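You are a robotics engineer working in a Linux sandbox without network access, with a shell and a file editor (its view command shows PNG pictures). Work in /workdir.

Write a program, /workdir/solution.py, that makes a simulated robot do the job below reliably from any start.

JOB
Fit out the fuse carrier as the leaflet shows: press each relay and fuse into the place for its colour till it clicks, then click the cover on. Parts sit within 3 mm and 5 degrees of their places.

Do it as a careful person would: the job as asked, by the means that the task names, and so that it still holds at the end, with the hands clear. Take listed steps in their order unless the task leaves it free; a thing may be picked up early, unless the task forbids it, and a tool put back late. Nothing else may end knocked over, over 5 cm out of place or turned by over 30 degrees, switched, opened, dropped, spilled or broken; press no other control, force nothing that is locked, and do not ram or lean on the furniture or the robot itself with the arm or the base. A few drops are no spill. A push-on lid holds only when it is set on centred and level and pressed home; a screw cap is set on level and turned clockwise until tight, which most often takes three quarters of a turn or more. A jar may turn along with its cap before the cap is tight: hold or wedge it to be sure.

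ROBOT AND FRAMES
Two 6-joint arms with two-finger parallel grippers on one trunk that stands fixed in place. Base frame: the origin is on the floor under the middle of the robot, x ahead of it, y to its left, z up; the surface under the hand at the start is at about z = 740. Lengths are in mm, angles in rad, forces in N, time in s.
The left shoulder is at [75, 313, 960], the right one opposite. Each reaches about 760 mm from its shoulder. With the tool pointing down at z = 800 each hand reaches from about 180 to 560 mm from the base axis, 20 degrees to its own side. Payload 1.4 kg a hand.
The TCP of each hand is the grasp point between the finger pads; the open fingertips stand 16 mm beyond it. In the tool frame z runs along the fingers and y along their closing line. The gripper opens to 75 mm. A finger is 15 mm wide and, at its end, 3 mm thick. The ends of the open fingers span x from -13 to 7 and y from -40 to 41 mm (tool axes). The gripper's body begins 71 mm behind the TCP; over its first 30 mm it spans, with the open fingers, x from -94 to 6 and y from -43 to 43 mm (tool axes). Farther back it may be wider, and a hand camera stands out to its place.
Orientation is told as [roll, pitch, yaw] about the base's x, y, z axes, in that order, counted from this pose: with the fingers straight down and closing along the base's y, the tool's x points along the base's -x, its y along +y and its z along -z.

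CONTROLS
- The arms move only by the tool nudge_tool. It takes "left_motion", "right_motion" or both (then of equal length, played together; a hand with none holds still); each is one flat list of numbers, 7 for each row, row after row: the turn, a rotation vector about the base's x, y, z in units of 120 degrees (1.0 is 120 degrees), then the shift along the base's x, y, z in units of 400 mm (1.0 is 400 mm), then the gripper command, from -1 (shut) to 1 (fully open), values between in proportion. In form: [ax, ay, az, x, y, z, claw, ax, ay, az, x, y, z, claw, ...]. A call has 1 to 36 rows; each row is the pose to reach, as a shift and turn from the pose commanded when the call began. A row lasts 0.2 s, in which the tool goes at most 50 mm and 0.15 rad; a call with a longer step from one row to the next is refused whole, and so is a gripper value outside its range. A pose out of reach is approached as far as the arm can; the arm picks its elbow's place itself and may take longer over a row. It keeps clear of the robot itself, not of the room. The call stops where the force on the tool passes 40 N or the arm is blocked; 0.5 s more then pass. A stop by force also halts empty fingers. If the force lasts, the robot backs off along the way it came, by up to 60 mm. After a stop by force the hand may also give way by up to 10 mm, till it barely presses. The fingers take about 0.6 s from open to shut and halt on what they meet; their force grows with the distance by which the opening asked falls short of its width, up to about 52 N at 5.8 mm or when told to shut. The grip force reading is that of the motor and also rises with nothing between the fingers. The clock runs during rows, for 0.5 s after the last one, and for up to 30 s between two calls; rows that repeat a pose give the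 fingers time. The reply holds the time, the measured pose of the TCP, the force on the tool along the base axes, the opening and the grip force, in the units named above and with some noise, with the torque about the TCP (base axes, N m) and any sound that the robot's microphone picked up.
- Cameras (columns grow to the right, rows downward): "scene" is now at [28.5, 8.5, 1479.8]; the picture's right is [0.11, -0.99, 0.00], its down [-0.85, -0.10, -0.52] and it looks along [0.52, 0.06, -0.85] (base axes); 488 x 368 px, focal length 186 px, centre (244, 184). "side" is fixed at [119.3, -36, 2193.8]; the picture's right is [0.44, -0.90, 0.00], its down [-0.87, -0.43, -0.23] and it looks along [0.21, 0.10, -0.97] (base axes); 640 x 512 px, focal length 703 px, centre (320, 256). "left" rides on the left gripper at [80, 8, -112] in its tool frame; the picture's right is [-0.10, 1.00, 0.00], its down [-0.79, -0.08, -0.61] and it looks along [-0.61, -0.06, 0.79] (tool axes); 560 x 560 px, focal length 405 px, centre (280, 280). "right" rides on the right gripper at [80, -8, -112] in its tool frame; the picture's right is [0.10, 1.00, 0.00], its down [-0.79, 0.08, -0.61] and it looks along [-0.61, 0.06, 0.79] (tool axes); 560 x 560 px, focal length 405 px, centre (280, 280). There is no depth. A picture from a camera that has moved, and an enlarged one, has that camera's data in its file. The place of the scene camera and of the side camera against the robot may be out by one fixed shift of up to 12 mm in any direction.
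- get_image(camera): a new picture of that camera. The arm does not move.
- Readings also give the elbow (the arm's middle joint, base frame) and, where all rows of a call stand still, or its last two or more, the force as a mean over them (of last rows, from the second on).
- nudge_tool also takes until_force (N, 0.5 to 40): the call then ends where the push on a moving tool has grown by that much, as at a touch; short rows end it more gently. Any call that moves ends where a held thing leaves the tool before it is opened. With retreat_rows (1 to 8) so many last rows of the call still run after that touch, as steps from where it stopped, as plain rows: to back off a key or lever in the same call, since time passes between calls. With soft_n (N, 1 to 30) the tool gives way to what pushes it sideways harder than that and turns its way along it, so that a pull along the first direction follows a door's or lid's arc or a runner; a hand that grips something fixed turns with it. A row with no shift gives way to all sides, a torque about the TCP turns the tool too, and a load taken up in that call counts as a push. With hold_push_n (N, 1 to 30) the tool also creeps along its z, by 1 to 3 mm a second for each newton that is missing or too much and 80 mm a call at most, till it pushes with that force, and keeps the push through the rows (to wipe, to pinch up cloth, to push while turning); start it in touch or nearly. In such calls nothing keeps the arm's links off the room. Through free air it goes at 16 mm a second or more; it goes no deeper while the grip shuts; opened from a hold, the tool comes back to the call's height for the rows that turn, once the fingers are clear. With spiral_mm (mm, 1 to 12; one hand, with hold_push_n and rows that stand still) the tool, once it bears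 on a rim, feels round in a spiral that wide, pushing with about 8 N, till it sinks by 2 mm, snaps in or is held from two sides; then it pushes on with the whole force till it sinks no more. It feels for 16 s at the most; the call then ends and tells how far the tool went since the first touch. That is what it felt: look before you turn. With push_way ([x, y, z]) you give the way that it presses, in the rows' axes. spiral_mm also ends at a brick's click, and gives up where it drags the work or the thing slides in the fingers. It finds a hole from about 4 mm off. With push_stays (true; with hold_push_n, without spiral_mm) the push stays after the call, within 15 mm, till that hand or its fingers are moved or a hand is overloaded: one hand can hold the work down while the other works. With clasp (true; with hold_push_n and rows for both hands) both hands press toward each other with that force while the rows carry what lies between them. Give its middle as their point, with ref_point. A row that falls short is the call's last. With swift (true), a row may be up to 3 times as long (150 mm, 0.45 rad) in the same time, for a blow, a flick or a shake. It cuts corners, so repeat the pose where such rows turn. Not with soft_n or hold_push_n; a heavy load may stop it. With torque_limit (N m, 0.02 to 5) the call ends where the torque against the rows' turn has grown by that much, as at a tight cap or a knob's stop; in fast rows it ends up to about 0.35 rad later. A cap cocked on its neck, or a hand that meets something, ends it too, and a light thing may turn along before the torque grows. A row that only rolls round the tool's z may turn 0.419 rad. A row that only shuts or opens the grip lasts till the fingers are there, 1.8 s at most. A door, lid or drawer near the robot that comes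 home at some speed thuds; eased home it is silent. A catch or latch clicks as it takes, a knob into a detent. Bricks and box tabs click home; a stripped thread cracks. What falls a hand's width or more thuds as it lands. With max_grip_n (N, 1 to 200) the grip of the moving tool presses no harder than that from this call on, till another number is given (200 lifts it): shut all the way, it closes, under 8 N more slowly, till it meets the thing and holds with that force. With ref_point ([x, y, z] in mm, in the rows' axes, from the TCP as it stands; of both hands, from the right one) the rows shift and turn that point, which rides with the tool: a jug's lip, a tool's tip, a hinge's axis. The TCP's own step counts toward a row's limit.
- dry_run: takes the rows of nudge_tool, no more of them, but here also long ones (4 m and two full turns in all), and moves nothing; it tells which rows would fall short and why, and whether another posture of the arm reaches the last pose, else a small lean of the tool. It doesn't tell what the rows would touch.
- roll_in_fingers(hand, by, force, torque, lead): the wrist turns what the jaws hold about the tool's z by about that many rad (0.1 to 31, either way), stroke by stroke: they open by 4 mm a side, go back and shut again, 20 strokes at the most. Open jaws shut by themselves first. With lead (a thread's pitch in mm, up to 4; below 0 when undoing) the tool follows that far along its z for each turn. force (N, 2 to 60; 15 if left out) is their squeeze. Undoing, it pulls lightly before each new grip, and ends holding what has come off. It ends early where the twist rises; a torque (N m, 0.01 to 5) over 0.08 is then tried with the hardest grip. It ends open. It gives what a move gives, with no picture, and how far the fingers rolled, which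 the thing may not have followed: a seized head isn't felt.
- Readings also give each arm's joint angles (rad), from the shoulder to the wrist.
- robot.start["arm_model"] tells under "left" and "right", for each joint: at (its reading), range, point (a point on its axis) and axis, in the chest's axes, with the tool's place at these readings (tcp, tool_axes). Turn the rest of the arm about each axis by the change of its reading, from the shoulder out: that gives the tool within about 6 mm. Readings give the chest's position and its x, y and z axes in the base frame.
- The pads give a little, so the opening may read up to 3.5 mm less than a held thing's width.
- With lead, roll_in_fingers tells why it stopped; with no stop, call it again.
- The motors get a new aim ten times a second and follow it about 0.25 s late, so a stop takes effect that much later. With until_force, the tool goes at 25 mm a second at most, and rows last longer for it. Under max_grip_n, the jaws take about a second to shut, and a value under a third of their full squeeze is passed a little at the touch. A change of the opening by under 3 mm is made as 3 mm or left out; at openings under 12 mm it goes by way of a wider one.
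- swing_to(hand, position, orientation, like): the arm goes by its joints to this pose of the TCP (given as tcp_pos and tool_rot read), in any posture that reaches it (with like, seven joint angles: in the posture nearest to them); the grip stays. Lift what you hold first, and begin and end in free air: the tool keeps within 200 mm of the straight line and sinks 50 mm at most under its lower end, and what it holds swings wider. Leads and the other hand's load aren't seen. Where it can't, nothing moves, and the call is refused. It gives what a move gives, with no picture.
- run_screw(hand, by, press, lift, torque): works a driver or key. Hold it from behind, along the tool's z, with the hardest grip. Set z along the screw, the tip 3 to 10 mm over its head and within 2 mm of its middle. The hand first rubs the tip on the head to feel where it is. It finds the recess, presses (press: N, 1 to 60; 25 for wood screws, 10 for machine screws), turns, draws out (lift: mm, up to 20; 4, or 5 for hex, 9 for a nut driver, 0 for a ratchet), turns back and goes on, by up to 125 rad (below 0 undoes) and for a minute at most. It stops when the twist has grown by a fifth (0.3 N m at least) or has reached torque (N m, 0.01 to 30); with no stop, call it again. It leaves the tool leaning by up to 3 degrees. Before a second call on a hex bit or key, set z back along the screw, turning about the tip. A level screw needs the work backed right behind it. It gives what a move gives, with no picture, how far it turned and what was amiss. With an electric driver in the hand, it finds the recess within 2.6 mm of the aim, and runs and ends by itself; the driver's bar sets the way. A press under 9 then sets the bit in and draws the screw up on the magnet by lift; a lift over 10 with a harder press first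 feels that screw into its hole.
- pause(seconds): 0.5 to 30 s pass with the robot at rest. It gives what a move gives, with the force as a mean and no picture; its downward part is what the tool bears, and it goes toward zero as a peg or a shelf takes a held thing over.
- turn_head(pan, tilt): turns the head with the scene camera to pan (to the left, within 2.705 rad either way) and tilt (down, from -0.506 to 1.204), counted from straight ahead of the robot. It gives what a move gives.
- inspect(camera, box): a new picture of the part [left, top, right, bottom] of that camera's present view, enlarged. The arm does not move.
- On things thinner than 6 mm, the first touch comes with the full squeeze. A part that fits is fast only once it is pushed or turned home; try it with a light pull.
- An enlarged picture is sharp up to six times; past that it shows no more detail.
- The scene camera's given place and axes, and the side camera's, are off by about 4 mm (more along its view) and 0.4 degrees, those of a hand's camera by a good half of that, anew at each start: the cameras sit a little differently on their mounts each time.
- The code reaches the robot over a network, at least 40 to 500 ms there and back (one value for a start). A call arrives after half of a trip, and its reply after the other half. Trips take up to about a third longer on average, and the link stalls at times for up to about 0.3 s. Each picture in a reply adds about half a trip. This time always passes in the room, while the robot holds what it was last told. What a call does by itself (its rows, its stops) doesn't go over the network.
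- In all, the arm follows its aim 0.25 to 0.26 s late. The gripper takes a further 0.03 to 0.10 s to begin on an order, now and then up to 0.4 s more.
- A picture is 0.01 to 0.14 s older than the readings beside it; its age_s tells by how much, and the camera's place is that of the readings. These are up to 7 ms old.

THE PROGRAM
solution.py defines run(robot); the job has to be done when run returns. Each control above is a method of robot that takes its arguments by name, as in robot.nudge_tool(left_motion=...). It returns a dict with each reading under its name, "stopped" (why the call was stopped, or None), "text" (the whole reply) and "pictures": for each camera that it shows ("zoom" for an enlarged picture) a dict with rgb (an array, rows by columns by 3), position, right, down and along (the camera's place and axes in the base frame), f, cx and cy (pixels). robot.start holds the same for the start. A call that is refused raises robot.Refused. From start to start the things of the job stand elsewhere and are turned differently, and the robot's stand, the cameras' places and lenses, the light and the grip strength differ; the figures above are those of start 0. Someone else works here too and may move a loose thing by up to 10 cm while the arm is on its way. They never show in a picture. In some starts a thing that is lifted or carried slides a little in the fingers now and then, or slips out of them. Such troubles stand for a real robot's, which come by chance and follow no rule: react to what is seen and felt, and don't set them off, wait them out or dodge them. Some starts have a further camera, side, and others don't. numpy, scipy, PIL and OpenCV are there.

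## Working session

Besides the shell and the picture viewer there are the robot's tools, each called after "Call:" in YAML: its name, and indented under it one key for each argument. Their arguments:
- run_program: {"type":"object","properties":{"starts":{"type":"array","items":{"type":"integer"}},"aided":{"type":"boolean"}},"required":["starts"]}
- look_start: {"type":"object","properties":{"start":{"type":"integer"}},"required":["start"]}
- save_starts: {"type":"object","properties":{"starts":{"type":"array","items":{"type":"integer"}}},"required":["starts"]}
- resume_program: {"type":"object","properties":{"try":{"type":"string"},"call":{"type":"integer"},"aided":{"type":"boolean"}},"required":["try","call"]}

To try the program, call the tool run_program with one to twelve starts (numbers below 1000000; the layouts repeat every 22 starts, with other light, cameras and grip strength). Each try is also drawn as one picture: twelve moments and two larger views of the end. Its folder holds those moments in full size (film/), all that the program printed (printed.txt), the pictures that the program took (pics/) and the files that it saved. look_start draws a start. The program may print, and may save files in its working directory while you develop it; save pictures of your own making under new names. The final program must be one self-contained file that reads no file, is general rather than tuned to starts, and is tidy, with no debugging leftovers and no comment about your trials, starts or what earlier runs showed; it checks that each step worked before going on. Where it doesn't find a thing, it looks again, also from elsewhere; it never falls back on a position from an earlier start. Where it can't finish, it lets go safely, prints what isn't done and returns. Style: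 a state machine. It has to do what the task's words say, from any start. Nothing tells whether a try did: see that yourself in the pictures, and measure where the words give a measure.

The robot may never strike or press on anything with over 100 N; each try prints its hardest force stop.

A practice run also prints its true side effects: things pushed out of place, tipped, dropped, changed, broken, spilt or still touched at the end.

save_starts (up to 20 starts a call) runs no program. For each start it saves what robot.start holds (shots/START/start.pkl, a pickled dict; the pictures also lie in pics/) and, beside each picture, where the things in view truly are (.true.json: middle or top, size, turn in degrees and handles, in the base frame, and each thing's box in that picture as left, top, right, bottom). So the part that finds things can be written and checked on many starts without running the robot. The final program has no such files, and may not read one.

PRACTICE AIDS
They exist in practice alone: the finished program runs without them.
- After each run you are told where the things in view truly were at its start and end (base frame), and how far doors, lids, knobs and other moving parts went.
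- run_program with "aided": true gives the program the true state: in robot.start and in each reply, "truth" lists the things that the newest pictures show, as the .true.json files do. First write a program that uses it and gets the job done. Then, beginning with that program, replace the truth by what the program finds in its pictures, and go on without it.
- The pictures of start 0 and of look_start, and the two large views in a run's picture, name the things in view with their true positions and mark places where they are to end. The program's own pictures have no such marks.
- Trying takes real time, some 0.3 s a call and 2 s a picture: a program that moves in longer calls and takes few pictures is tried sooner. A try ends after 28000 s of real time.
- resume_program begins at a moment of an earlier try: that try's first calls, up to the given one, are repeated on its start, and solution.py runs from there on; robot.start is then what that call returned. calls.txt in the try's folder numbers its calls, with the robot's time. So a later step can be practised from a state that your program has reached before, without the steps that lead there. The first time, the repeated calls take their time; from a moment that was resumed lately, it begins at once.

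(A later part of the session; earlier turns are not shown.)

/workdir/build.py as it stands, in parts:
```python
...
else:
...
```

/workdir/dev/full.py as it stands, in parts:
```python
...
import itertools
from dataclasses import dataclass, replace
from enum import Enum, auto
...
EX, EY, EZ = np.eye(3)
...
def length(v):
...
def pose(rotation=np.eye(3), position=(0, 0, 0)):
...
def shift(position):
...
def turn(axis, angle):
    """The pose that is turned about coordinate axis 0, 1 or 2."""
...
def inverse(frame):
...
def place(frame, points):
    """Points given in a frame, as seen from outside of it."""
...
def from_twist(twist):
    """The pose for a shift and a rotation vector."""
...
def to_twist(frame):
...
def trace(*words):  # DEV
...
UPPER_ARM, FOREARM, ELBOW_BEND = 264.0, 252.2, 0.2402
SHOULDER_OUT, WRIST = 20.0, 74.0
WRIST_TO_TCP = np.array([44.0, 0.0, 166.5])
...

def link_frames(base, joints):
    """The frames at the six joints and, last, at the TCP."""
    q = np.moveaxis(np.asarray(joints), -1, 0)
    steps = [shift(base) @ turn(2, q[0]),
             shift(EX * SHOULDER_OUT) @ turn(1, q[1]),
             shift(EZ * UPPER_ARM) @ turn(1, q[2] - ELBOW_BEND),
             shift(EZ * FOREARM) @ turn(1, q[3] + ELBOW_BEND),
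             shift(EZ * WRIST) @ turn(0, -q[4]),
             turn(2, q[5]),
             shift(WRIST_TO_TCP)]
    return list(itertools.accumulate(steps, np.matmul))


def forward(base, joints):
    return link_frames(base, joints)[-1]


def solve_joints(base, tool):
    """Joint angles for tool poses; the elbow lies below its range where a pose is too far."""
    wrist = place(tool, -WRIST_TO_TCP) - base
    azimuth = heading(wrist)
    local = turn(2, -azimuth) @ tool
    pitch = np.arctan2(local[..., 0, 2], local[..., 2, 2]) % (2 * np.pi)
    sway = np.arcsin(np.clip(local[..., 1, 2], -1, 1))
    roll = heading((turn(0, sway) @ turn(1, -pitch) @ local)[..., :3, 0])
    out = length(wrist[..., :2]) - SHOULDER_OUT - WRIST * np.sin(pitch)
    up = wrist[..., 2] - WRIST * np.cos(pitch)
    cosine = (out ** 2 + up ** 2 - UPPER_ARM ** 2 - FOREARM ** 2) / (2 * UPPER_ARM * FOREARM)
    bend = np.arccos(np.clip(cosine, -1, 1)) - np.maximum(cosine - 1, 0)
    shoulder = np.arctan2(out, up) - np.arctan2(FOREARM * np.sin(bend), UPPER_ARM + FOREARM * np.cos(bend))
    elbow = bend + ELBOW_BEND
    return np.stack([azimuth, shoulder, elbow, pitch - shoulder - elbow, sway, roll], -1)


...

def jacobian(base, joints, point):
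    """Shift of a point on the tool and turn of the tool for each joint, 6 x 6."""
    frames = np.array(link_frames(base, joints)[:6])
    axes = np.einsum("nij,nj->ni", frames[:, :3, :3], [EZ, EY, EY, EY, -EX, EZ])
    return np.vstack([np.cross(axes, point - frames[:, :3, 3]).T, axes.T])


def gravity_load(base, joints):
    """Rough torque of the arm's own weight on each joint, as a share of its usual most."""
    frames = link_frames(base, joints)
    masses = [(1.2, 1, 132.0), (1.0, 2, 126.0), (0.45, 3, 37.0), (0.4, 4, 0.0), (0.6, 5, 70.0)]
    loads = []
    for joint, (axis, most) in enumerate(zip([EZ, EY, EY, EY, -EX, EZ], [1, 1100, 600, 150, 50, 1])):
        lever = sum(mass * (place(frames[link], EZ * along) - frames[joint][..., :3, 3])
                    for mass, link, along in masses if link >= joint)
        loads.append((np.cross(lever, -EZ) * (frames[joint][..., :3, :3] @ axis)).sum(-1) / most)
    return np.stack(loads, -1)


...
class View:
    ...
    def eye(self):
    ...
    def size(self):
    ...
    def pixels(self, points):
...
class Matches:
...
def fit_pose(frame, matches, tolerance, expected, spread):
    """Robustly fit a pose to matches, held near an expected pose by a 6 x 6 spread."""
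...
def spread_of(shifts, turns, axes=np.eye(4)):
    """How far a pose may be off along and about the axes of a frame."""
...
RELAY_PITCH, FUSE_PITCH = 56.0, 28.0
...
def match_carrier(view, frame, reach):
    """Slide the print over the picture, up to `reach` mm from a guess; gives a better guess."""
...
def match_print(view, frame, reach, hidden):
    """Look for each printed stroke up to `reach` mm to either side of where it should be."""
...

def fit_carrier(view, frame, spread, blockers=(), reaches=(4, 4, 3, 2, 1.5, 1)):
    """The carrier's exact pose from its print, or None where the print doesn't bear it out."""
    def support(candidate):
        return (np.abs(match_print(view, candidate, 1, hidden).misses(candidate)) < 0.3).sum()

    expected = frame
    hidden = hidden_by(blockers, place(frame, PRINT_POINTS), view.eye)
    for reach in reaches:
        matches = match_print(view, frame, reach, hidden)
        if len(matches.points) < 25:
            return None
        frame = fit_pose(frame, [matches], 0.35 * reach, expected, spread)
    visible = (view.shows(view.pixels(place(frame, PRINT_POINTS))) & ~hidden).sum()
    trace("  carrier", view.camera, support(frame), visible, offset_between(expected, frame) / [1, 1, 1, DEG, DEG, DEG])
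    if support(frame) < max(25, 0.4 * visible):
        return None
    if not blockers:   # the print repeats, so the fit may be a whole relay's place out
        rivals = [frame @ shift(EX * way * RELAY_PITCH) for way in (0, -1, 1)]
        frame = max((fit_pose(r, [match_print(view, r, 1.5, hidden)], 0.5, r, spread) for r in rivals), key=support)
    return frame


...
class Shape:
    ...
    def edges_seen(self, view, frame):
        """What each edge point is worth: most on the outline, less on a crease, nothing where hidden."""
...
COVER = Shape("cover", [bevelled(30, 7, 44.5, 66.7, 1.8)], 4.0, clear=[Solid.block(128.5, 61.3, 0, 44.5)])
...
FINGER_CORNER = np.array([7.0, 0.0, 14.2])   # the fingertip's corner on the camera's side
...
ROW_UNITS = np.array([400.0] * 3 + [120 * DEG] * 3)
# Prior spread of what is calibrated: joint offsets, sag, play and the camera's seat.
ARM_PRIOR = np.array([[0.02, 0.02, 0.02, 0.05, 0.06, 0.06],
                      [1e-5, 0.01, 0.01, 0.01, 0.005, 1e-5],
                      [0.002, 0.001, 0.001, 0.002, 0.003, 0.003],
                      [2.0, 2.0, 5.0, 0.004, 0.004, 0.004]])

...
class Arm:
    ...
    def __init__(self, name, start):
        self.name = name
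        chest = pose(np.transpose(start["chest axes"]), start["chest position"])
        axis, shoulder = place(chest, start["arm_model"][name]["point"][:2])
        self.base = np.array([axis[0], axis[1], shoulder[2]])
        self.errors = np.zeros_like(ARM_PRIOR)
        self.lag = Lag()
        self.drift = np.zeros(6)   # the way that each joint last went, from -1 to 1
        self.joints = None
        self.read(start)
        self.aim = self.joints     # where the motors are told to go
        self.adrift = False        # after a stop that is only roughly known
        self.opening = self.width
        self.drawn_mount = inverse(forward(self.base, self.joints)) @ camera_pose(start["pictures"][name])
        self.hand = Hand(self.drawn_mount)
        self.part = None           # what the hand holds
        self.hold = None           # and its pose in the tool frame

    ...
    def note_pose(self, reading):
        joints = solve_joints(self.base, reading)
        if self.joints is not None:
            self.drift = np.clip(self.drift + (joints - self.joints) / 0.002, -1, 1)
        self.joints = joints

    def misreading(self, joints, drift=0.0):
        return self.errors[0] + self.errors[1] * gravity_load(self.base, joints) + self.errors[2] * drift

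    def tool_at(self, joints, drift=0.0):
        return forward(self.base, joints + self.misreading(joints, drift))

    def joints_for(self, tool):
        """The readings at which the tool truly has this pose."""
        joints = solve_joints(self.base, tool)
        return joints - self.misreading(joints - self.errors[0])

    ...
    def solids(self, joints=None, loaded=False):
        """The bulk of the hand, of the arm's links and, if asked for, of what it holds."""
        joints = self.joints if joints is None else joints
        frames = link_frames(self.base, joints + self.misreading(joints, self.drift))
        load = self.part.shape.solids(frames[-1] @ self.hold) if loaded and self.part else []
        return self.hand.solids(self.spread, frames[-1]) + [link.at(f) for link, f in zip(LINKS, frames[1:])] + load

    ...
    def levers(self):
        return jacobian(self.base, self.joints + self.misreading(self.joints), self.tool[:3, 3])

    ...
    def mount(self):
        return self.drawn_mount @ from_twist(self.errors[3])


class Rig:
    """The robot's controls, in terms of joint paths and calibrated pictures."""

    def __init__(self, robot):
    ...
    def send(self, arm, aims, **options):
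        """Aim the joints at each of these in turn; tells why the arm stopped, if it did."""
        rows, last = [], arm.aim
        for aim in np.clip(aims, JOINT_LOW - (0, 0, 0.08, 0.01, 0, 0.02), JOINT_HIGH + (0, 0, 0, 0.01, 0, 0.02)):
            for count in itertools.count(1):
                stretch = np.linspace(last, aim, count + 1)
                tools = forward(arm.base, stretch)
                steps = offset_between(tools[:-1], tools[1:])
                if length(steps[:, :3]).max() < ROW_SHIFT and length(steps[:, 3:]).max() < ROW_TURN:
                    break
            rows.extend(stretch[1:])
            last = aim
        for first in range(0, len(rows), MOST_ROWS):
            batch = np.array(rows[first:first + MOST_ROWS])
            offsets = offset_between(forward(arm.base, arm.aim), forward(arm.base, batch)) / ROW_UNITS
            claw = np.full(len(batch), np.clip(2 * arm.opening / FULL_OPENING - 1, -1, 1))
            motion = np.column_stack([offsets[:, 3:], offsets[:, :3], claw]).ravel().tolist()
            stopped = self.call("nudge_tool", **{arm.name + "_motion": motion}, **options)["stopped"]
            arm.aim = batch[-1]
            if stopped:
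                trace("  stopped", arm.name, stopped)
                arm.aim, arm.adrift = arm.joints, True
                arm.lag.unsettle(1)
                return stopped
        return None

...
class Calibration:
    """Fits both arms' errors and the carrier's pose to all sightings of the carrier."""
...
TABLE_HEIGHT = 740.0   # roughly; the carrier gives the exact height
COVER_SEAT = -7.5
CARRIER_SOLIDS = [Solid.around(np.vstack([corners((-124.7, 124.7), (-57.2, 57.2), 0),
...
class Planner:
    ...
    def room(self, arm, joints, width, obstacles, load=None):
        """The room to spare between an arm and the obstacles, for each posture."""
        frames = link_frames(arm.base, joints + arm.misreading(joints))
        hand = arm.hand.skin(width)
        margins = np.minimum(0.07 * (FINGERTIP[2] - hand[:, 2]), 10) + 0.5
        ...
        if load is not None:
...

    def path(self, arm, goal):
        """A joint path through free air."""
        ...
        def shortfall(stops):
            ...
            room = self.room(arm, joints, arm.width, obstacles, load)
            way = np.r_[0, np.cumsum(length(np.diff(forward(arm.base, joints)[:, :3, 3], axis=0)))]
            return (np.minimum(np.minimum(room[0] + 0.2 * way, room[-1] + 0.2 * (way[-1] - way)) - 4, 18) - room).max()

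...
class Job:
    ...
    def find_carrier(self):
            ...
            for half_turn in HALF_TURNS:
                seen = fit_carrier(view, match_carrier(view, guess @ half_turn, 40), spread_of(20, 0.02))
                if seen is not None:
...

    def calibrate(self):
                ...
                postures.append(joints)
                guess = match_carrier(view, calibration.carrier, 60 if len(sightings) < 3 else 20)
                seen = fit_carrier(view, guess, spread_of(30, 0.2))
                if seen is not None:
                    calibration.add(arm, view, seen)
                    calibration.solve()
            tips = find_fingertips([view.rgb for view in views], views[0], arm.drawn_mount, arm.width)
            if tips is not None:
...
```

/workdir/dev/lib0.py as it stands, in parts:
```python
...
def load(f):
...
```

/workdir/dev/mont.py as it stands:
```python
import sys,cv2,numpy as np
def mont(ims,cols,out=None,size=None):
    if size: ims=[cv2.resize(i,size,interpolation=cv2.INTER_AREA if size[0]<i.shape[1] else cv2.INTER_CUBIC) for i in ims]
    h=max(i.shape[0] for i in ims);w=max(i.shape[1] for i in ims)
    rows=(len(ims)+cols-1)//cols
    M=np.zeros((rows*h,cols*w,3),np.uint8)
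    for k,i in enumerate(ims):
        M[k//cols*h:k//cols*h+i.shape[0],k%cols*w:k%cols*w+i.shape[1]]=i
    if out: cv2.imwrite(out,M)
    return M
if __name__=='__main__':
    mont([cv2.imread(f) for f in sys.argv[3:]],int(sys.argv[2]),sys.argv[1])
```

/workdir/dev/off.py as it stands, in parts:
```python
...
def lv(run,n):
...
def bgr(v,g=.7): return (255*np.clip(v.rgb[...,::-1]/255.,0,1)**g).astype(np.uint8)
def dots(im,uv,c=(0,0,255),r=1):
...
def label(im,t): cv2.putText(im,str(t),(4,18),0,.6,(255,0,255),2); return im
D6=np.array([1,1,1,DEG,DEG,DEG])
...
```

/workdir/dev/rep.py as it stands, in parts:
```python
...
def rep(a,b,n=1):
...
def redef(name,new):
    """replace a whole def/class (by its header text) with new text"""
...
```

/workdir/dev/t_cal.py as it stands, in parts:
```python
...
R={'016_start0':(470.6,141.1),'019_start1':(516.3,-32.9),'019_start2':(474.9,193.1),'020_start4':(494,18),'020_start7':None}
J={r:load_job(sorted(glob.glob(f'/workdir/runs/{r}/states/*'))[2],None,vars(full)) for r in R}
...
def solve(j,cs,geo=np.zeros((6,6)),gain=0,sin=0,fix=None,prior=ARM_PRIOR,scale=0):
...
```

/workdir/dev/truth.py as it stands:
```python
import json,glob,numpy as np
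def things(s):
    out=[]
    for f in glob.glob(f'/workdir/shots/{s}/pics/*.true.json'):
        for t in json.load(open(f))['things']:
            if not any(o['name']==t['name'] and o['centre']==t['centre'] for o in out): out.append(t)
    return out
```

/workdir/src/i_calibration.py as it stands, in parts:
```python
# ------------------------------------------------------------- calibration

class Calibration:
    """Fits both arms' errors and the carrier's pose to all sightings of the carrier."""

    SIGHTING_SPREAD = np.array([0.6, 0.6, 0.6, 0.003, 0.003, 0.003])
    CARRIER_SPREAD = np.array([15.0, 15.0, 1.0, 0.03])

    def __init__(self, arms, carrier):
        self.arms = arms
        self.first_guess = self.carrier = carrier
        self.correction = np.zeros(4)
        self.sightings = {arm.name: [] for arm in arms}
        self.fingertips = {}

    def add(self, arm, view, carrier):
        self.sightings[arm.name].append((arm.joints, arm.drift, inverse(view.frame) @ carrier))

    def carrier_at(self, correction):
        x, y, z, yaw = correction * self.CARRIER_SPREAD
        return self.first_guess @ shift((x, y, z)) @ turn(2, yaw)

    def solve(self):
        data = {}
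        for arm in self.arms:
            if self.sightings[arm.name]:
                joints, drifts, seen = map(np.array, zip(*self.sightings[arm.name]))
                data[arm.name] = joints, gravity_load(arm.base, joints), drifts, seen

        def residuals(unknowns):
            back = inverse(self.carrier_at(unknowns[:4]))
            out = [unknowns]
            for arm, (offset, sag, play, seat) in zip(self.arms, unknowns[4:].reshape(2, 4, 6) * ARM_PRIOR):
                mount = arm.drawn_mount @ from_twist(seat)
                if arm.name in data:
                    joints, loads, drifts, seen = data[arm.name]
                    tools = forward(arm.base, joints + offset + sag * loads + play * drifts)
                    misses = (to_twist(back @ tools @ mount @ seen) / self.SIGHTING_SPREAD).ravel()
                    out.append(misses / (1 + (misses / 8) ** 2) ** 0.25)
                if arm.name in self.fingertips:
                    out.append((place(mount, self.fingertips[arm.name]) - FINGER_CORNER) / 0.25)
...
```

```bash
cd /workdir && python build.py lib && cat > dev/t_cal5.py <<'E'
from t_cal import *
import t_cal
def fk(base,q,geo):
    q=q.T; steps=[shift(base),shift(EX*SHOULDER_OUT),shift(EZ*UPPER_ARM),shift(EZ*FOREARM),shift(EZ*WRIST),np.eye(4)]
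    rots=[turn(2,q[0]),turn(1,q[1]),turn(1,q[2]-ELBOW_BEND),turn(1,q[3]+ELBOW_BEND),turn(0,-q[4]),turn(2,q[5])]
    T=np.eye(4); G=from_twist(geo); last=G[5].copy(); G[5]=np.eye(4)
    for s,r,g in zip(steps,rots,G): T=T@s@g@r
    return T@shift(WRIST_TO_TCP)@last
t_cal.fk=fk
def G(**k):
    g=np.zeros((6,6))
    if 'tilt' in k: g[0,3:5]=k['tilt']
    if 'base' in k: g[0,:3]=k['base']
    if 'tool' in k: g[5,:3]=k['tool']
    if 'link' in k: g[2,2]=g[3,2]=k['link']
    if 'tw' in k: g[2,[3,5]]=g[3,[3,5]]=k['tw']
    return g
W=ARM_PRIOR.copy(); W[0,:3]=.06
V=dict(now=dict(),wide=dict(prior=W),tool=dict(geo=G(tool=8)),tilt=dict(geo=G(tilt=.008)),tilt2=dict(geo=G(tilt=.02)),base=dict(geo=G(tilt=.008,base=5)),tt=dict(geo=G(tilt=.008,tool=8)),tw=dict(geo=G(tw=.01)),wt=dict(geo=G(tilt=.008),prior=W))
for name,k in V.items():
    out=[]
    for r in R:
        C,ev,M,x=solve(J[r],[6,6,1,.01],**k)
        out.append(f'{ev:5.0f} {np.sqrt((M[:,:3]**2).mean()):.2f} '+(str((C[:2,3]-R[r]).round(0)) if R[r] else ''))
    print(f'{name:6}',' | '.join(out),flush=True)
E
cd dev && timeout 550 python t_cal5.py
```

```text
now      344 0.57 [3. 3.] |   352 0.56 [ 2. 10.] |   411 0.82 [5. 8.] |   544 1.05 [-4. -8.] |   321 0.60 
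wide     355 0.57 [4. 2.] |   362 0.56 [ 2. 10.] |   421 0.82 [5. 8.] |   549 1.05 [-4. -8.] |   333 0.60 
tool     367 0.55 [4. 2.] |   380 0.55 [ 2. 10.] |   395 0.76 [5. 7.] |   540 1.02 [-4. -7.] |   351 0.59 
tilt     283 0.37 [3. 3.] |   290 0.40 [ 1. 10.] |   408 0.80 [5. 8.] |   519 1.02 [-4. -8.] |   295 0.51 
tilt2    286 0.37 [3. 3.] |   293 0.40 [ 1. 10.] |   413 0.80 [5. 7.] |   524 1.02 [-4. -8.] |   300 0.51 
base     281 0.36 [1. 1.] |   276 0.39 [-0.  6.] |   406 0.79 [5. 4.] |   522 1.02 [-4. -2.] |   303 0.51 
tt       304 0.35 [3. 3.] |   319 0.39 [ 1. 10.] |   388 0.73 [4. 6.] |   509 0.99 [-5. -7.] |   322 0.50 
tw       351 0.55 [3. 3.] |   359 0.54 [ 2. 10.] |   423 0.76 [5. 8.] |   555 1.00 [-4. -8.] |   340 0.58 
wt       294 0.37 [3. 3.] |   300 0.40 [ 1. 10.] |   418 0.80 [5. 7.] |   525 1.02 [-4. -8.] |   307 0.51 
```

```bash
cd /workdir/dev && cat > t_cal6.py <<'E'
from t_cal import *
g=np.zeros((6,6)); g[0,3:5]=.008; g[0,:3]=5
for r in ('020_start4','019_start2'):
    j=J[r]; C,ev,M,x=solve(j,[6,6,1,.01],geo=g); n=len(j.calibration.sightings['left'])
    for a,MM,xx in zip(j.rig.arms,(M[:n],M[n:]),x):
        print(r,a.name,np.sqrt((MM[:,:3]**2).mean()),(xx[:24].reshape(4,6)*ARM_PRIOR)[:3].ravel()*1000)
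        if np.sqrt((MM[:,:3]**2).mean())<.7: continue
        for (q,d,s),m in zip(j.calibration.sightings[a.name],MM):
            Jm=jacobian(a.base,q,C[:3,3]); w=np.r_[C[:3,:3]@m[:3],C[:3,:3]@m[3:]]; S=Calibration.SIGHTING_SPREAD
            T=forward(a.base,q)
            dq=np.linalg.lstsq(np.vstack([Jm/S[:,None],np.eye(6)/.006]),np.r_[w/S,np.zeros(6)],rcond=None)[0]
            print(q,d.astype(int),'dq',(dq*1000).round().astype(int),'up in tool',T[2,:3], (m/D6).round(1))
E
timeout 500 python t_cal6.py
```

```text
020_start4 left 0.4356840695312563 [-11.18   3.35  -4.2   -5.06   0.77  32.86  -0.     2.88   7.51   6.55   1.12  -0.    -1.62  -0.34  -0.12  -0.14  -1.27   1.42]
020_start4 right 1.343755830944286 [-17.93  39.13 -19.1   96.65   2.02 -43.15   0.    -1.77 -11.91 -14.18  -3.42   0.    -1.31  -1.16   0.62   1.2    1.04   0.95]
[0.26 0.71 1.03 1.21 0.54 0.76] [ 1  0  0 -1  1  1] dq [-5  0  1  1  2 -4] up in tool [ 0.22  0.5  -0.84] [ 1.9  0.3  0.  -0.   0.2 -0. ]
[ 0.91  0.78  0.84  1.29 -0.33 -0.67] [ 1  1 -1  1  0  0] dq [ 0 -3  3  5 -1  1] up in tool [ 0.02 -0.39 -0.92] [ 2.6 -1.8  0.3 -0.1 -0.2 -0. ]
[ 0.8   0.36  2.32 -0.36 -0.12 -1.91] [-1 -1  1 -1  1  0] dq [ 2  2 -4  0 -4  2] up in tool [ 0.32 -0.66 -0.68] [-1.6  0.9  1.2  0.2  0.  -0.2]
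[ 0.31  0.42  2.26 -0.35  0.53  1.89] [ 0  1 -1  1  1  1] dq [ 2  1  2 -1  0 -2] up in tool [ 0.56  0.58 -0.59] [-0.6 -1.6 -1.1  0.  -0.   0.2]
[ 0.92  0.39  1.73  0.53 -0.5   1.77] [ 1  0  0  0 -1  0] dq [ 3 -1 -1  6 -4  5] up in tool [-0.33  0.54 -0.77] [ 0.3 -1.2  0.9 -0.1 -0.3 -0.4]
[ 0.57  0.6   1.41  0.77  0.32 -1.75] [-1  1 -1  0  1 -1] dq [-3  1  1 -3  4 -1] up in tool [-0.23 -0.39 -0.89] [ 0.4  0.7 -0.5  0.   0.3 -0. ]
[ 0.95  0.68  1.62  0.48 -0.42 -1.72] [ 1  0  1 -1  0  0] dq [ 3  1 -1  2 -1  6] up in tool [ 0.43 -0.3  -0.85] [-0.8 -1.3 -0.6 -0.1 -0.1 -0.3]
[0.46 0.41 1.61 0.65 0.24 1.81] [ 0 -1  0  0  0  1] dq [-3 -1  1  2  3  2] up in tool [ 0.31  0.4  -0.86] [ 1.1 -0.5  0.4 -0.3  0.2 -0.2]
[ 0.65  1.09  0.6   1.33 -0.22  1.93] [ 0  1 -1  1  0  1] dq [ 2  3 -6 -6 -5 -8] up in tool [-0.16  0.19 -0.97] [-2.   3.7  0.4  0.2 -0.3  0.6]
[ 0.71  0.37  1.7   0.47 -0.07  0.13] [ 1 -1  1 -1  1 -1] dq [ 1 -1 -1  0 -1  0] up in tool [-0.57  0.02 -0.82] [-0.3  0.4  0.9  0.1  0.  -0. ]
[ 0.81  0.85  1.09  1.01 -0.11 -1.72] [ 0  0  1 -1  0  0] dq [2 2 3 0 1 1] up in tool [ 0.13 -0.18 -0.97] [ 0.2 -2.  -2.2 -0.2 -0.1  0.1]
[0.42 1.02 0.83 1.12 0.28 1.61] [ 0  1 -1  1  1  0] dq [ 0  3 -5 -4  3 -4] up in tool [ 0.28  0.16 -0.95] [-1.3  2.3  0.5  0.1  0.3  0.4]
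019_start2 left 0.41123531813905934 [  8.96   1.58  -1.49 -11.68   0.58 -31.8   -0.     1.72   8.53   8.84   1.74  -0.    -1.54  -0.18  -0.25  -0.46  -0.99   0.  ]
019_start2 right 1.0206168343689839 [ 11.41   1.79   1.3  -64.84 -18.44  35.1    0.     4.71  -1.46  13.6   20.79  -0.     1.34  -0.14  -0.63  -0.45   2.07  -2.31]
[0.73 0.69 1.08 0.89 0.25 0.85] [ 1  0  0 -1  1  0] dq [-1  0  0  1  2  0] up in tool [-0.15  0.5  -0.85] [ 0.1 -0.4 -0.2 -0.2  0.   0.1]
[ 0.89  0.74  0.85  1.16 -0.04 -0.83] [ 1  0  0  1 -1  0] dq [-1  0  0 -1 -2 -1] up in tool [-0.23 -0.3  -0.92] [ 0.7  0.9 -0.2  0.2 -0.  -0. ]
[ 0.94  0.68  1.69  0.12 -0.05 -1.94] [ 1  0  1  0 -1 -1] dq [0 0 0 0 0 0] up in tool [ 0.26 -0.55 -0.79] [ 0.1  0.3  0.3  0.  -0.  -0. ]
[0.59 0.79 1.62 0.02 0.49 1.88] [ 0  1 -1 -1  1  1] dq [-2  0  0  0  0 -2] up in tool [ 0.54  0.51 -0.67] [ 1.4  1.1 -0.4  0.1 -0.1 -0. ]
[ 0.99  1.16  0.64  0.99 -0.54  1.82] [ 1  1 -1  1 -1 -1] dq [ 0  1 -1  0  3  2] up in tool [-0.38  0.45 -0.81] [-1.  -0.  -0.5 -0.2  0.1 -0.1]
[0.56 1.16 0.75 0.87 0.55 1.75] [-1  1  0 -1  1 -1] dq [ 0 -3  1  1 -1  1] up in tool [ 0.55  0.25 -0.8 ] [-0.  -0.4  1.1  0.1  0.  -0.1]
[ 1.04  1.03  0.9   0.88 -0.27 -1.91] [ 0 -1  1 -1 -1 -1] dq [-2  0 -1  0  3  0] up in tool [ 0.34 -0.22 -0.91] [ 0.3  0.6 -0.3 -0.2  0.1 -0. ]
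[ 0.58  1.15  0.7   1.01  0.83 -1.91] [-1  0  0  1  0  0] dq [ 7 -3  3  2 -4 -3] up in tool [-0.58 -0.49 -0.65] [-2.  -3.9 -0.1  0.4 -0.2  0.3]
[0.79 0.69 1.43 0.42 0.02 1.68] [ 1  0 -1  0 -1  0] dq [ 2  0 -1  1 -1 -1] up in tool [ 0.07  0.55 -0.83] [-0.8 -0.3  0.4  0.  -0.1  0.1]
[ 0.96  0.62  1.56  0.25 -0.15 -0.17] [ 1 -1  1 -1  0 -1] dq [ 0 -1  1  0  0  0] up in tool [-0.62 -0.22 -0.75] [ 0.  -0.5 -0.2 -0.   0.   0. ]
[ 0.79  1.03  0.76  0.94 -0.    1.65] [ 0  1 -1  1  0  0] dq [-5  2 -1 -1  2  0] up in tool [ 0.03  0.39 -0.92] [ 1.6  2.5 -0.1 -0.2  0.  -0.2]
[ 0.85  0.82  1.19  0.68  0.17 -1.87] [ 0 -1  1 -1  0 -1] dq [-1  1  0 -1  1 -1] up in tool [-0.02 -0.46 -0.89] [-0.4  0.3  0.1  0.   0.1  0.1]
```

```bash
cd /workdir/dev && cat > t_cal7.py <<'E'
from t_cal import *
def solve2(j,basis,prior=ARM_PRIOR,base=3,tilt=.008,cs=[6,6,1,.01]):
    cal=j.calibration; A=j.rig.arms
    D=[list(map(np.array,zip(*cal.sightings[a.name]))) for a in A]; L=[gravity_load(a.base,d[0]) for a,d in zip(A,D)]
    Bs=[np.array([basis(jacobian(a.base,q,forward(a.base,q)[:3,3])) for q in d[0]]) for a,d in zip(A,D)]
    n=30+Bs[0].shape[2]; C0=cal.first_guess
    def car(x): c=x[:4]*cs; return C0@shift(c[:3])@turn(2,c[3])
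    def res(x,raw=False):
        out=[x]; B=inverse(car(x)); M=[]
        for a,(q,dr,seen),l,b,p in zip(A,D,L,Bs,x[4:].reshape(2,n)):
            e=p[:24].reshape(4,6)*prior; g=np.zeros((6,6)); g[0]=p[24:30]*([base]*3+[tilt,tilt,1e-5])
            qq=q+e[0]+e[1]*l+e[2]*dr+b@p[30:]
            m=a.drawn_mount@from_twist(e[3]); tw=to_twist(B@fk(a.base,qq,g)@m@seen); M.append(tw)
            out+=[(tw/Calibration.SIGHTING_SPREAD).ravel(),(place(m,cal.fingertips[a.name])-(7,0,14.2))/.25]
        return M if raw else np.concatenate(out)
    s=least_squares(res,np.zeros(4+2*n),method='lm',xtol=1e-3,ftol=1e-3)
    return car(s.x),2*s.cost+np.linalg.slogdet(s.jac.T@s.jac)[1],res(s.x,True),s.x[4:].reshape(2,n)
def arm3(Jm,d=0):
    P=Jm[:3,:3]; return np.vstack([-P.T@np.linalg.inv(P@P.T+d*d*np.eye(3))@Jm[:3,3:],np.eye(3)])*.06
def null(Jm,w=np.ones(6),d=0):
    P=Jm[:3]*w; return (np.eye(6)-P.T@np.linalg.inv(P@P.T+d*d*np.eye(3))@P)*w[:,None]*.06
def cart(Jm): return np.linalg.solve(Jm,np.eye(6)[:,3:])*.06
S=ARM_PRIOR.copy(); S[0]=.012
if __name__=='__main__':
  V=dict(none=(lambda J:np.zeros((6,1)),ARM_PRIOR),arm3=(arm3,S),null=(null,S),null3=(lambda J:null(J)[:,3:],S),cart=(cart,S),arm3d=(lambda J:arm3(J,30),S))
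  for name,k in V.items():
    out=[]
    for r in R:
        C,ev,M,x=solve2(J[r],*k)
        out.append(f'{ev:5.0f} '+'/'.join(f'{np.sqrt((m[:,:3]**2).mean()):.2f}' for m in M)+(str((C[:2,3]-R[r]).round(0)) if R[r] else ''))
    print(f'{name:6}',' | '.join(out),flush=True)
E
timeout 570 python t_cal7.py
```

```text
none     279 0.38/0.34[2. 2.] |   275 0.44/0.33[-0.  7.] |   405 0.41/1.02[5. 5.] |   520 0.44/1.34[-4. -4.] |   300 0.44/0.58
arm3     331 0.39/0.33[2. 4.] |   303 0.42/0.26[-0.  6.] |   440 0.41/1.01[6. 4.] |   556 0.44/1.11[-5. -4.] |   317 0.41/0.58
null     348 0.37/0.34[2. 3.] |   318 0.40/0.26[-0.  6.] |   451 0.41/0.99[6. 4.] |   576 0.43/1.14[-5. -3.] |   335 0.42/0.57
null3    330 0.38/0.33[2. 3.] |   303 0.42/0.27[-0.  6.] |   440 0.42/1.01[6. 4.] |   574 0.44/1.20[-5. -3.] |   318 0.42/0.58
cart     331 0.38/0.32[2. 4.] |   302 0.37/0.23[0. 6.] |   450 0.39/1.01[6. 4.] |   560 0.44/1.06[-5. -5.] |   321 0.40/0.58
arm3d    331 0.39/0.33[2. 4.] |   303 0.42/0.26[-0.  6.] |   440 0.41/1.01[6. 4.] |   561 0.44/1.13[-5. -3.] |   316 0.41/0.58
```

```bash
cd /workdir && cat dev/rep.py && cp -r src /tmp/src_old && cp dev/full.py dev/full_old.py && python - <<'E'
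import json,glob
t=json.load(open(sorted(glob.glob('/workdir/shots/5/**/*scene*.true.json',recursive=True))[0]))
print([x['name'] for x in (t if isinstance(t,list) else t['things'])])
E
dev/lg 020_start4 150 | head -70
```

```text
import glob
def rep(a,b,n=1):
    hits=[(f,open(f).read()) for f in glob.glob('/workdir/src/*.py')]; hits=[(f,s) for f,s in hits if a in s]
    c=sum(s.count(a) for f,s in hits)
    assert c==n or (n==0 and c>0),(c,a)
    for f,s in hits: open(f,'w').write(s.replace(a,b))
def redef(name,new):
    """replace a whole def/class (by its header text) with new text"""
    hits=[]
    for f in glob.glob('/workdir/src/*.py'):
        L=open(f).read().split('\n')
        hits+=[(f,L,i) for i,l in enumerate(L) if l.lstrip().startswith(name)]
    assert len(hits)==1,(name,len(hits))
    f,L,i=hits[0]; ind=len(L[i])-len(L[i].lstrip()); j=i+1
    while j<len(L) and (not L[j].strip() or len(L[j])-len(L[j].lstrip())>ind): j+=1
    while not L[j-1].strip(): j-=1
    if not new.strip():
        while not L[i-1].strip(): i-=1
    open(f,'w').write('\n'.join(L[:i]+(new.strip('\n').split('\n') if new.strip() else [])+L[j:]))
['blade fuse', 'blade fuse', 'blade fuse', 'blade fuse', 'blade fuse', 'blade fuse', 'blade fuse', 'blade fuse', 'relay', 'relay', 'relay', 'relay', 'fuse cover', 'relay rack', 'fuse rack']
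c150 v44 176s   TEXT heard: snap
c150 v44 176s   push 28.00 1 [-1.16 1.84 -4.38 0.64 0.54 -0.2 ] [-1.7 0.4 2.3]
c152 v44 177s STATE CHECK cover t=307
c154 v46 178s   sits cover True 0.87 0.00 0.50 [-0.08 -0.22 -1.29 0.08 0.12 0.08]
c154 v46 178s STATE CHOOSE cover t=307
c154 v46 178s STATE FINISH cover t=307
```

```bash
cd /workdir && cat > /tmp/e1.py <<'E'
import sys; sys.path.insert(0,'/workdir/dev')
from rep import *
rep("from dataclasses import dataclass, replace","from dataclasses import dataclass")
# --- stand
rep("def link_frames(base, joints):\n    \"\"\"The frames at the six joints and, last, at the TCP.\"\"\"","def link_frames(stand, joints):\n    \"\"\"The frames at the six joints and, last, at the TCP, of an arm that stands at a pose.\"\"\"")
rep("[shift(base) @ turn(2, q[0]),","[stand @ turn(2, q[0]),")
rep("def forward(base, joints):\n    return link_frames(base, joints)[-1]","def forward(stand, joints):\n    return link_frames(stand, joints)[-1]")
rep("def solve_joints(base, tool):","def solve_joints(stand, tool):")
rep("    wrist = place(tool, -WRIST_TO_TCP) - base\n","    tool = inverse(stand) @ tool\n    wrist = place(tool, -WRIST_TO_TCP)\n")
rep("def jacobian(base, joints, point):","def jacobian(stand, joints, point):")
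rep("np.array(link_frames(base, joints)[:6])","np.array(link_frames(stand, joints)[:6])")
rep("def gravity_load(base, joints):","def gravity_load(stand, joints):")
rep("    frames = link_frames(base, joints)\n","    frames = link_frames(stand, joints)\n")
rep("""# Prior spread of what is calibrated: joint offsets, sag, play and the camera's seat.""","""# Prior spread of what is calibrated: joint offsets, sag, play, the camera's seat and the arm's stand.""")
rep("""[2.0, 2.0, 5.0, 0.004, 0.004, 0.004]])""","""[2.0, 2.0, 5.0, 0.004, 0.004, 0.004],
                      [4.0, 4.0, 2.0, 0.008, 0.008, 1e-5]])""")
rep("""        self.errors = np.zeros_like(ARM_PRIOR)
""","""        self.drawn_stand = shift(self.base)
        self.errors = np.zeros_like(ARM_PRIOR)
""")
rep("inverse(forward(self.base, self.joints))","inverse(forward(self.drawn_stand, self.joints))")
rep("solve_joints(self.base, reading)","solve_joints(self.drawn_stand, reading)")
rep("gravity_load(self.base, joints)","gravity_load(self.drawn_stand, joints)")
redef("def tool_at",'''
    def frames_at(self, joints, drift=0.0):
        return link_frames(self.stand, joints + self.misreading(joints, drift))

    def tool_at(self, joints, drift=0.0):
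        return self.frames_at(joints, drift)[-1]
''')
rep("solve_joints(self.base, tool)","solve_joints(self.stand, tool)")
rep("""        joints = self.joints if joints is None else joints
        frames = link_frames(self.base, joints + self.misreading(joints, self.drift))
""","""        frames = self.frames_at(self.joints if joints is None else joints, self.drift)
""")
rep("jacobian(self.base,","jacobian(self.stand,",2)
rep("""        return self.drawn_mount @ from_twist(self.errors[3])
""","""        return self.drawn_mount @ from_twist(self.errors[3])

    @property
    def stand(self):
        return self.drawn_stand @ from_twist(self.errors[4])
""")
rep("forward(arm.base, stretch)","forward(arm.drawn_stand, stretch)")
rep("forward(arm.base, arm.aim)","forward(arm.drawn_stand, arm.aim)",2)
rep("forward(arm.base, batch)","forward(arm.drawn_stand, batch)")
rep("link_frames(arm.base, joints + arm.misreading(joints))","arm.frames_at(joints)")
rep("forward(arm.base, joints)[:, :3, 3]","forward(arm.stand, joints)[:, :3, 3]")
open('/workdir/src/i_calibration.py','w').write('''# ------------------------------------------------------------- calibration

class Calibration:
    """Fits both arms' errors and the carrier's pose to all sightings of the carrier."""

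    SIGHTING_SPREAD = np.array([0.6, 0.6, 0.6, 0.003, 0.003, 0.003])
    CARRIER_SPREAD = np.array([6.0, 6.0, 1.0, 0.01])

    def __init__(self, arms, carrier):
        self.arms = arms
        self.first_guess = self.carrier = carrier
        self.unknowns = np.zeros(4 + 2 * ARM_PRIOR.size)
        self.sightings = {arm.name: [] for arm in arms}
        self.fingertips = {}
        self.solve()

    def add(self, arm, view, carrier):
        """Take in one more sighting, and drop any that can't be squared with the others."""
        def miss(sighting):
            joints, drift, seen = sighting
            return length((arm.tool_at(joints, drift) @ arm.mount @ seen - self.carrier)[:3, 3])

        sightings = self.sightings[arm.name]
        sightings.append((arm.joints, arm.drift, inverse(view.frame) @ carrier))
        self.solve()
        while len(sightings) > 3 and max(misses := [miss(sighting) for sighting in sightings]) > 12:
            trace("  dropped sighting", np.array(misses))
            del sightings[np.argmax(misses)]
            self.solve()

    def carrier_at(self, unknowns):
        x, y, z, yaw = unknowns[:4] * self.CARRIER_SPREAD
        return self.first_guess @ shift((x, y, z)) @ turn(2, yaw)

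    def errors_at(self, unknowns):
        return zip(self.arms, unknowns[4:].reshape(2, -1, 6) * ARM_PRIOR)

    def solve(self):
        data = {}
        for arm in self.arms:
            if self.sightings[arm.name]:
                joints, drifts, seen = map(np.array, zip(*self.sightings[arm.name]))
                data[arm.name] = joints, gravity_load(arm.drawn_stand, joints), drifts, seen

        def residuals(unknowns):
            back = inverse(self.carrier_at(unknowns))
            out = [unknowns]
            for arm, (offset, sag, play, seat, stand) in self.errors_at(unknowns):
                mount = arm.drawn_mount @ from_twist(seat)
                if arm.name in data:
                    joints, loads, drifts, seen = data[arm.name]
                    tools = forward(arm.drawn_stand @ from_twist(stand), joints + offset + sag * loads + play * drifts)
                    misses = (to_twist(back @ tools @ mount @ seen) / self.SIGHTING_SPREAD).ravel()
                    out.append(misses / (1 + (misses / 8) ** 2) ** 0.25)
                if arm.name in self.fingertips:
                    out.append((place(mount, self.fingertips[arm.name]) - FINGER_CORNER) / 0.25)
            return np.concatenate(out)

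        self.unknowns = least_squares(residuals, self.unknowns, method="lm", xtol=1e-3, ftol=1e-3).x
        self.carrier = self.carrier_at(self.unknowns)
        for arm, errors in self.errors_at(self.unknowns):
            arm.errors = errors
''')
# --- carrier rivals
rep('''def fit_carrier(view, frame, spread, blockers=(), reaches=(4, 4, 3, 2, 1.5, 1)):''','''def fit_carrier(view, frame, spread, blockers=(), rough=False):''')
rep("    for reach in reaches:\n","    for reach in (4, 4, 3, 2, 1.5, 1):\n")
rep('''    if not blockers:   # the print repeats, so the fit may be a whole relay's place out
        rivals = [frame @ shift(EX * way * RELAY_PITCH) for way in (0, -1, 1)]
        frame = max((fit_pose(r, [match_print(view, r, 1.5, hidden)], 0.5, r, spread) for r in rivals), key=support)
''','''    if rough:   # the print repeats, so a fit from a rough guess may be a whole relay's place out
        rivals = [frame @ shift(EX * way * RELAY_PITCH) for way in (-1, 1)]
        rival = max((fit_pose(r, [match_print(view, r, 1.5, hidden)], 0.5, r, spread) for r in rivals), key=support)
        frame = rival if support(rival) > 1.1 * support(frame) else frame
''')
rep("match_carrier(view, guess @ half_turn, 40), spread_of(20, 0.02))","match_carrier(view, guess @ half_turn, 40), spread_of(20, 0.02), rough=True)")
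rep('''                guess = match_carrier(view, calibration.carrier, 60 if len(sightings) < 3 else 20)
                seen = fit_carrier(view, guess, spread_of(30, 0.2))
                if seen is not None:
                    calibration.add(arm, view, seen)
                    calibration.solve()
''','''                rough = len(sightings) < 3
                guess = match_carrier(view, calibration.carrier, 60 if rough else 20)
                seen = fit_carrier(view, guess, spread_of(30, 0.2), rough=rough)
                if seen is not None:
                    calibration.add(arm, view, seen)
''')
rep("COVER_SEAT = -7.5","COVER_SEAT = -8.0")
E
python /tmp/e1.py && python build.py lib && dev/lg 020_start4 90 150 | head -70
```

```text
c95 v33 102s gone relay black [387.24 -82.57 752.37] 0.06 0.00 1.00
c95 v33 104s STATE APPROACH cover t=170
c95 v33 104s   reach right dark [ 619.8 -408.91 795.97] 72.00 [-30.]
c97 v34 107s   seen 0.80 0.88 0.53 [ -0.08 -10.71 -2.99 -0.37 0.17 0.2 ] -3.90
c97 v34 107s   reach right dark [ 615.65 -417.6 795.97] 72.00 [-30.]
c99 v35 109s   seen 0.74 0.87 0.56 [ 2.6 -2.25 -3.23 -0.34 0.35 0.19] -4.45
c99 v35 109s STATE GRASP cover t=186
c100 v35 109s   settle [-0.25 1.66 1.83]
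c101 v35 110s   settle [0.2 0.27 1.55]
c103 v35 111s   at grasp [ 0.65 0.24 -0.05 -0.16 -0.07 -0.05] [-3.4 1.3 -0.3]
c105 v35 114s STATE DECIDE cover t=197
c106 v36 114s   hold right 59.60 0.61 0.90 0.38 [ 1.89 0.02 -3.76 0.29 1.15 0.11]
c106 v36 114s   held [0] [-31.29] [0.71] [-0.15 -6.06 48.2 ] 1.04
c106 v36 114s STATE SET_IN cover t=197
c109 v37 119s   hold right 59.60 0.73 0.99 0.43 [-4.64 -0.1 5.2 -0.57 -0.95 -0.12]
c111 v38 121s   settle [-1.34 -2.59 0.67]
c112 v38 122s   settle [2.29 0.15 3.06]
c113 v38 123s   settle [2.11 0.45 2.85]
c114 v38 124s   landed 0.80 [0.85 0.3 6.7 ] [-0.3 0.1 -0.4]
c115 v38 126s   borne 1.30 [-0.67 1.18 6.2 ] [-0.9 0.8 -1.6]
c117 v39 127s   hold right 59.60 0.72 0.99 0.43 [-0.63 0. 0.96 -0.54 -0.03 -0.34]
c119 v40 129s   settle [2.23 0.77 3.98]
c120 v40 130s   settle [ 0.67 -0.74 1.69]
c121 v40 131s   landed 1.29 [-0.67 0.03 6.21] [-0.4 0.3 -1.9]
c122 v40 133s   borne 3.42 [0.17 1.26 4.08] [-1.9 -0.3 -0.9]
c122 v40 133s STATE PRESS cover t=225
c123 v40 136s   push 18.00 0 [-1.1 0.55 1.73 -0.02 -0.19 0.49] [-2.2 -1. 0.2]
c124 v40 140s   push 28.00 0 [-0.22 1.42 2.81 0.05 0.09 0.18] [-1.2 -1.8 -1.7]
c125 v40 144s   push 36.00 0 [-0.78 -0.14 1.93 0.05 -0.32 0.04] [-2.2 -2.1 -2.3]
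c127 v40 146s STATE CHECK cover t=244
c129 v42 147s   sits cover False 0.77 1.00 0.53 [-0.12 0.27 3.17 -1.1 -1.91 -0.48]
c129 v42 147s STATE PRESS_AGAIN cover t=244
c132 v42 152s   settle [-1.16 2.03 -1.34]
c133 v42 153s   settle [-0.41 2.97 -4.27]
c134 v42 154s   settle [ 4.88 -2. 7.6 ]
c135 v42 154s   settle [-0.18 1.33 -2.56]
c137 v42 158s   push 18.00 0 [-0.24 1.3 0.8 0.27 0.3 0.26] [ 0.2 -0.4 0.1]
c138 v42 161s   push 28.00 0 [-0.03 1.27 0.89 -0.03 -0.27 0.06] [-0.7 0.3 1. ]
c139 v42 164s   push 36.00 0 [-0.37 1.1 0.4 0.26 0.31 0.29] [-2.5 0.9 3.3]
c141 v42 165s STATE CHECK cover t=284
c143 v44 167s   sits cover False 0.62 0.00 0.60 [ 0.72 -0.06 2.07 -1.95 -0.43 -1.38]
c143 v44 167s STATE PRESS_AGAIN cover t=284
c145 v44 168s   settle [-1.23 0.83 -2.47]
c146 v44 169s   settle [ 0.72 -0.2 2.93]
c147 v44 169s   settle [ 0.52 -0.15 0.82]
c149 v44 173s   push 18.00 0 [ 0.16 -0.29 2.8 -0.22 -0.15 0.2 ] [-2.3 2. -0.1]
c150 v44 176s   TEXT heard: snap
c150 v44 176s   push 28.00 1 [-1.16 1.84 -4.38 0.64 0.54 -0.2 ] [-1.7 0.4 2.3]
```

```bash
cd /workdir/dev && cat > t_cov.py <<'E'
from off import *
run='020_start4'
ims=[]
for n in (35,37,38,39):
    v=lv(run,n); im=cv2.resize(bgr(v),(700,700),interpolation=cv2.INTER_CUBIC); ims.append(label(im,n))
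    print(n,[t for t in v.truth if 'cover' in t['name']])
mont(ims,2,'/workdir/v/m1.png')
E
python t_cov.py
```

```text
Traceback (most recent call last):
  File "/workdir/dev/t_cov.py", line 6, in <module>
    print(n,[t for t in v.truth if 'cover' in t['name']])
                        ^^^^^^^
TypeError: 'NoneType' object is not iterable
```

View /workdir/v/m1.png

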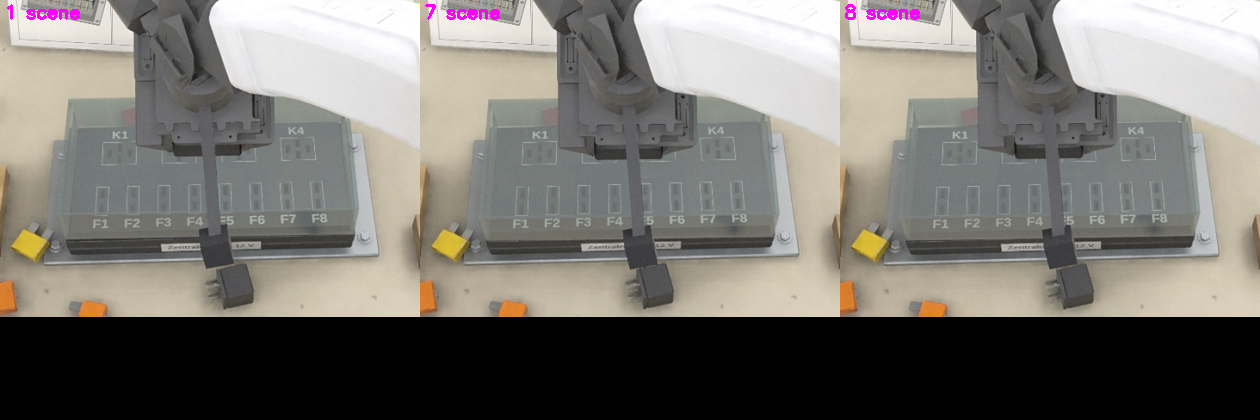

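```bash
cd /workdir/dev && cat > t_cov.py <<'E'
from off import *
run='020_start4'
ims=[]
for n in (35,37,38,39):
    v=lv(run,n); im=cv2.resize(bgr(v),(640,640),interpolation=cv2.INTER_CUBIC)
    a=v.arms['right']
    if n==38:
        F=a['tool']@a['hold']; dots(im,(v.pixels(place(F,COVER.points[COVER.edges_seen(v,F)>0]))+.5)*640/v.size[0]-.5,(255,0,255),.8)
    ims.append(label(im,n))
mont(ims,2,'/workdir/v/m1.png')
E
python t_cov.py
```

```text
(no output)
```

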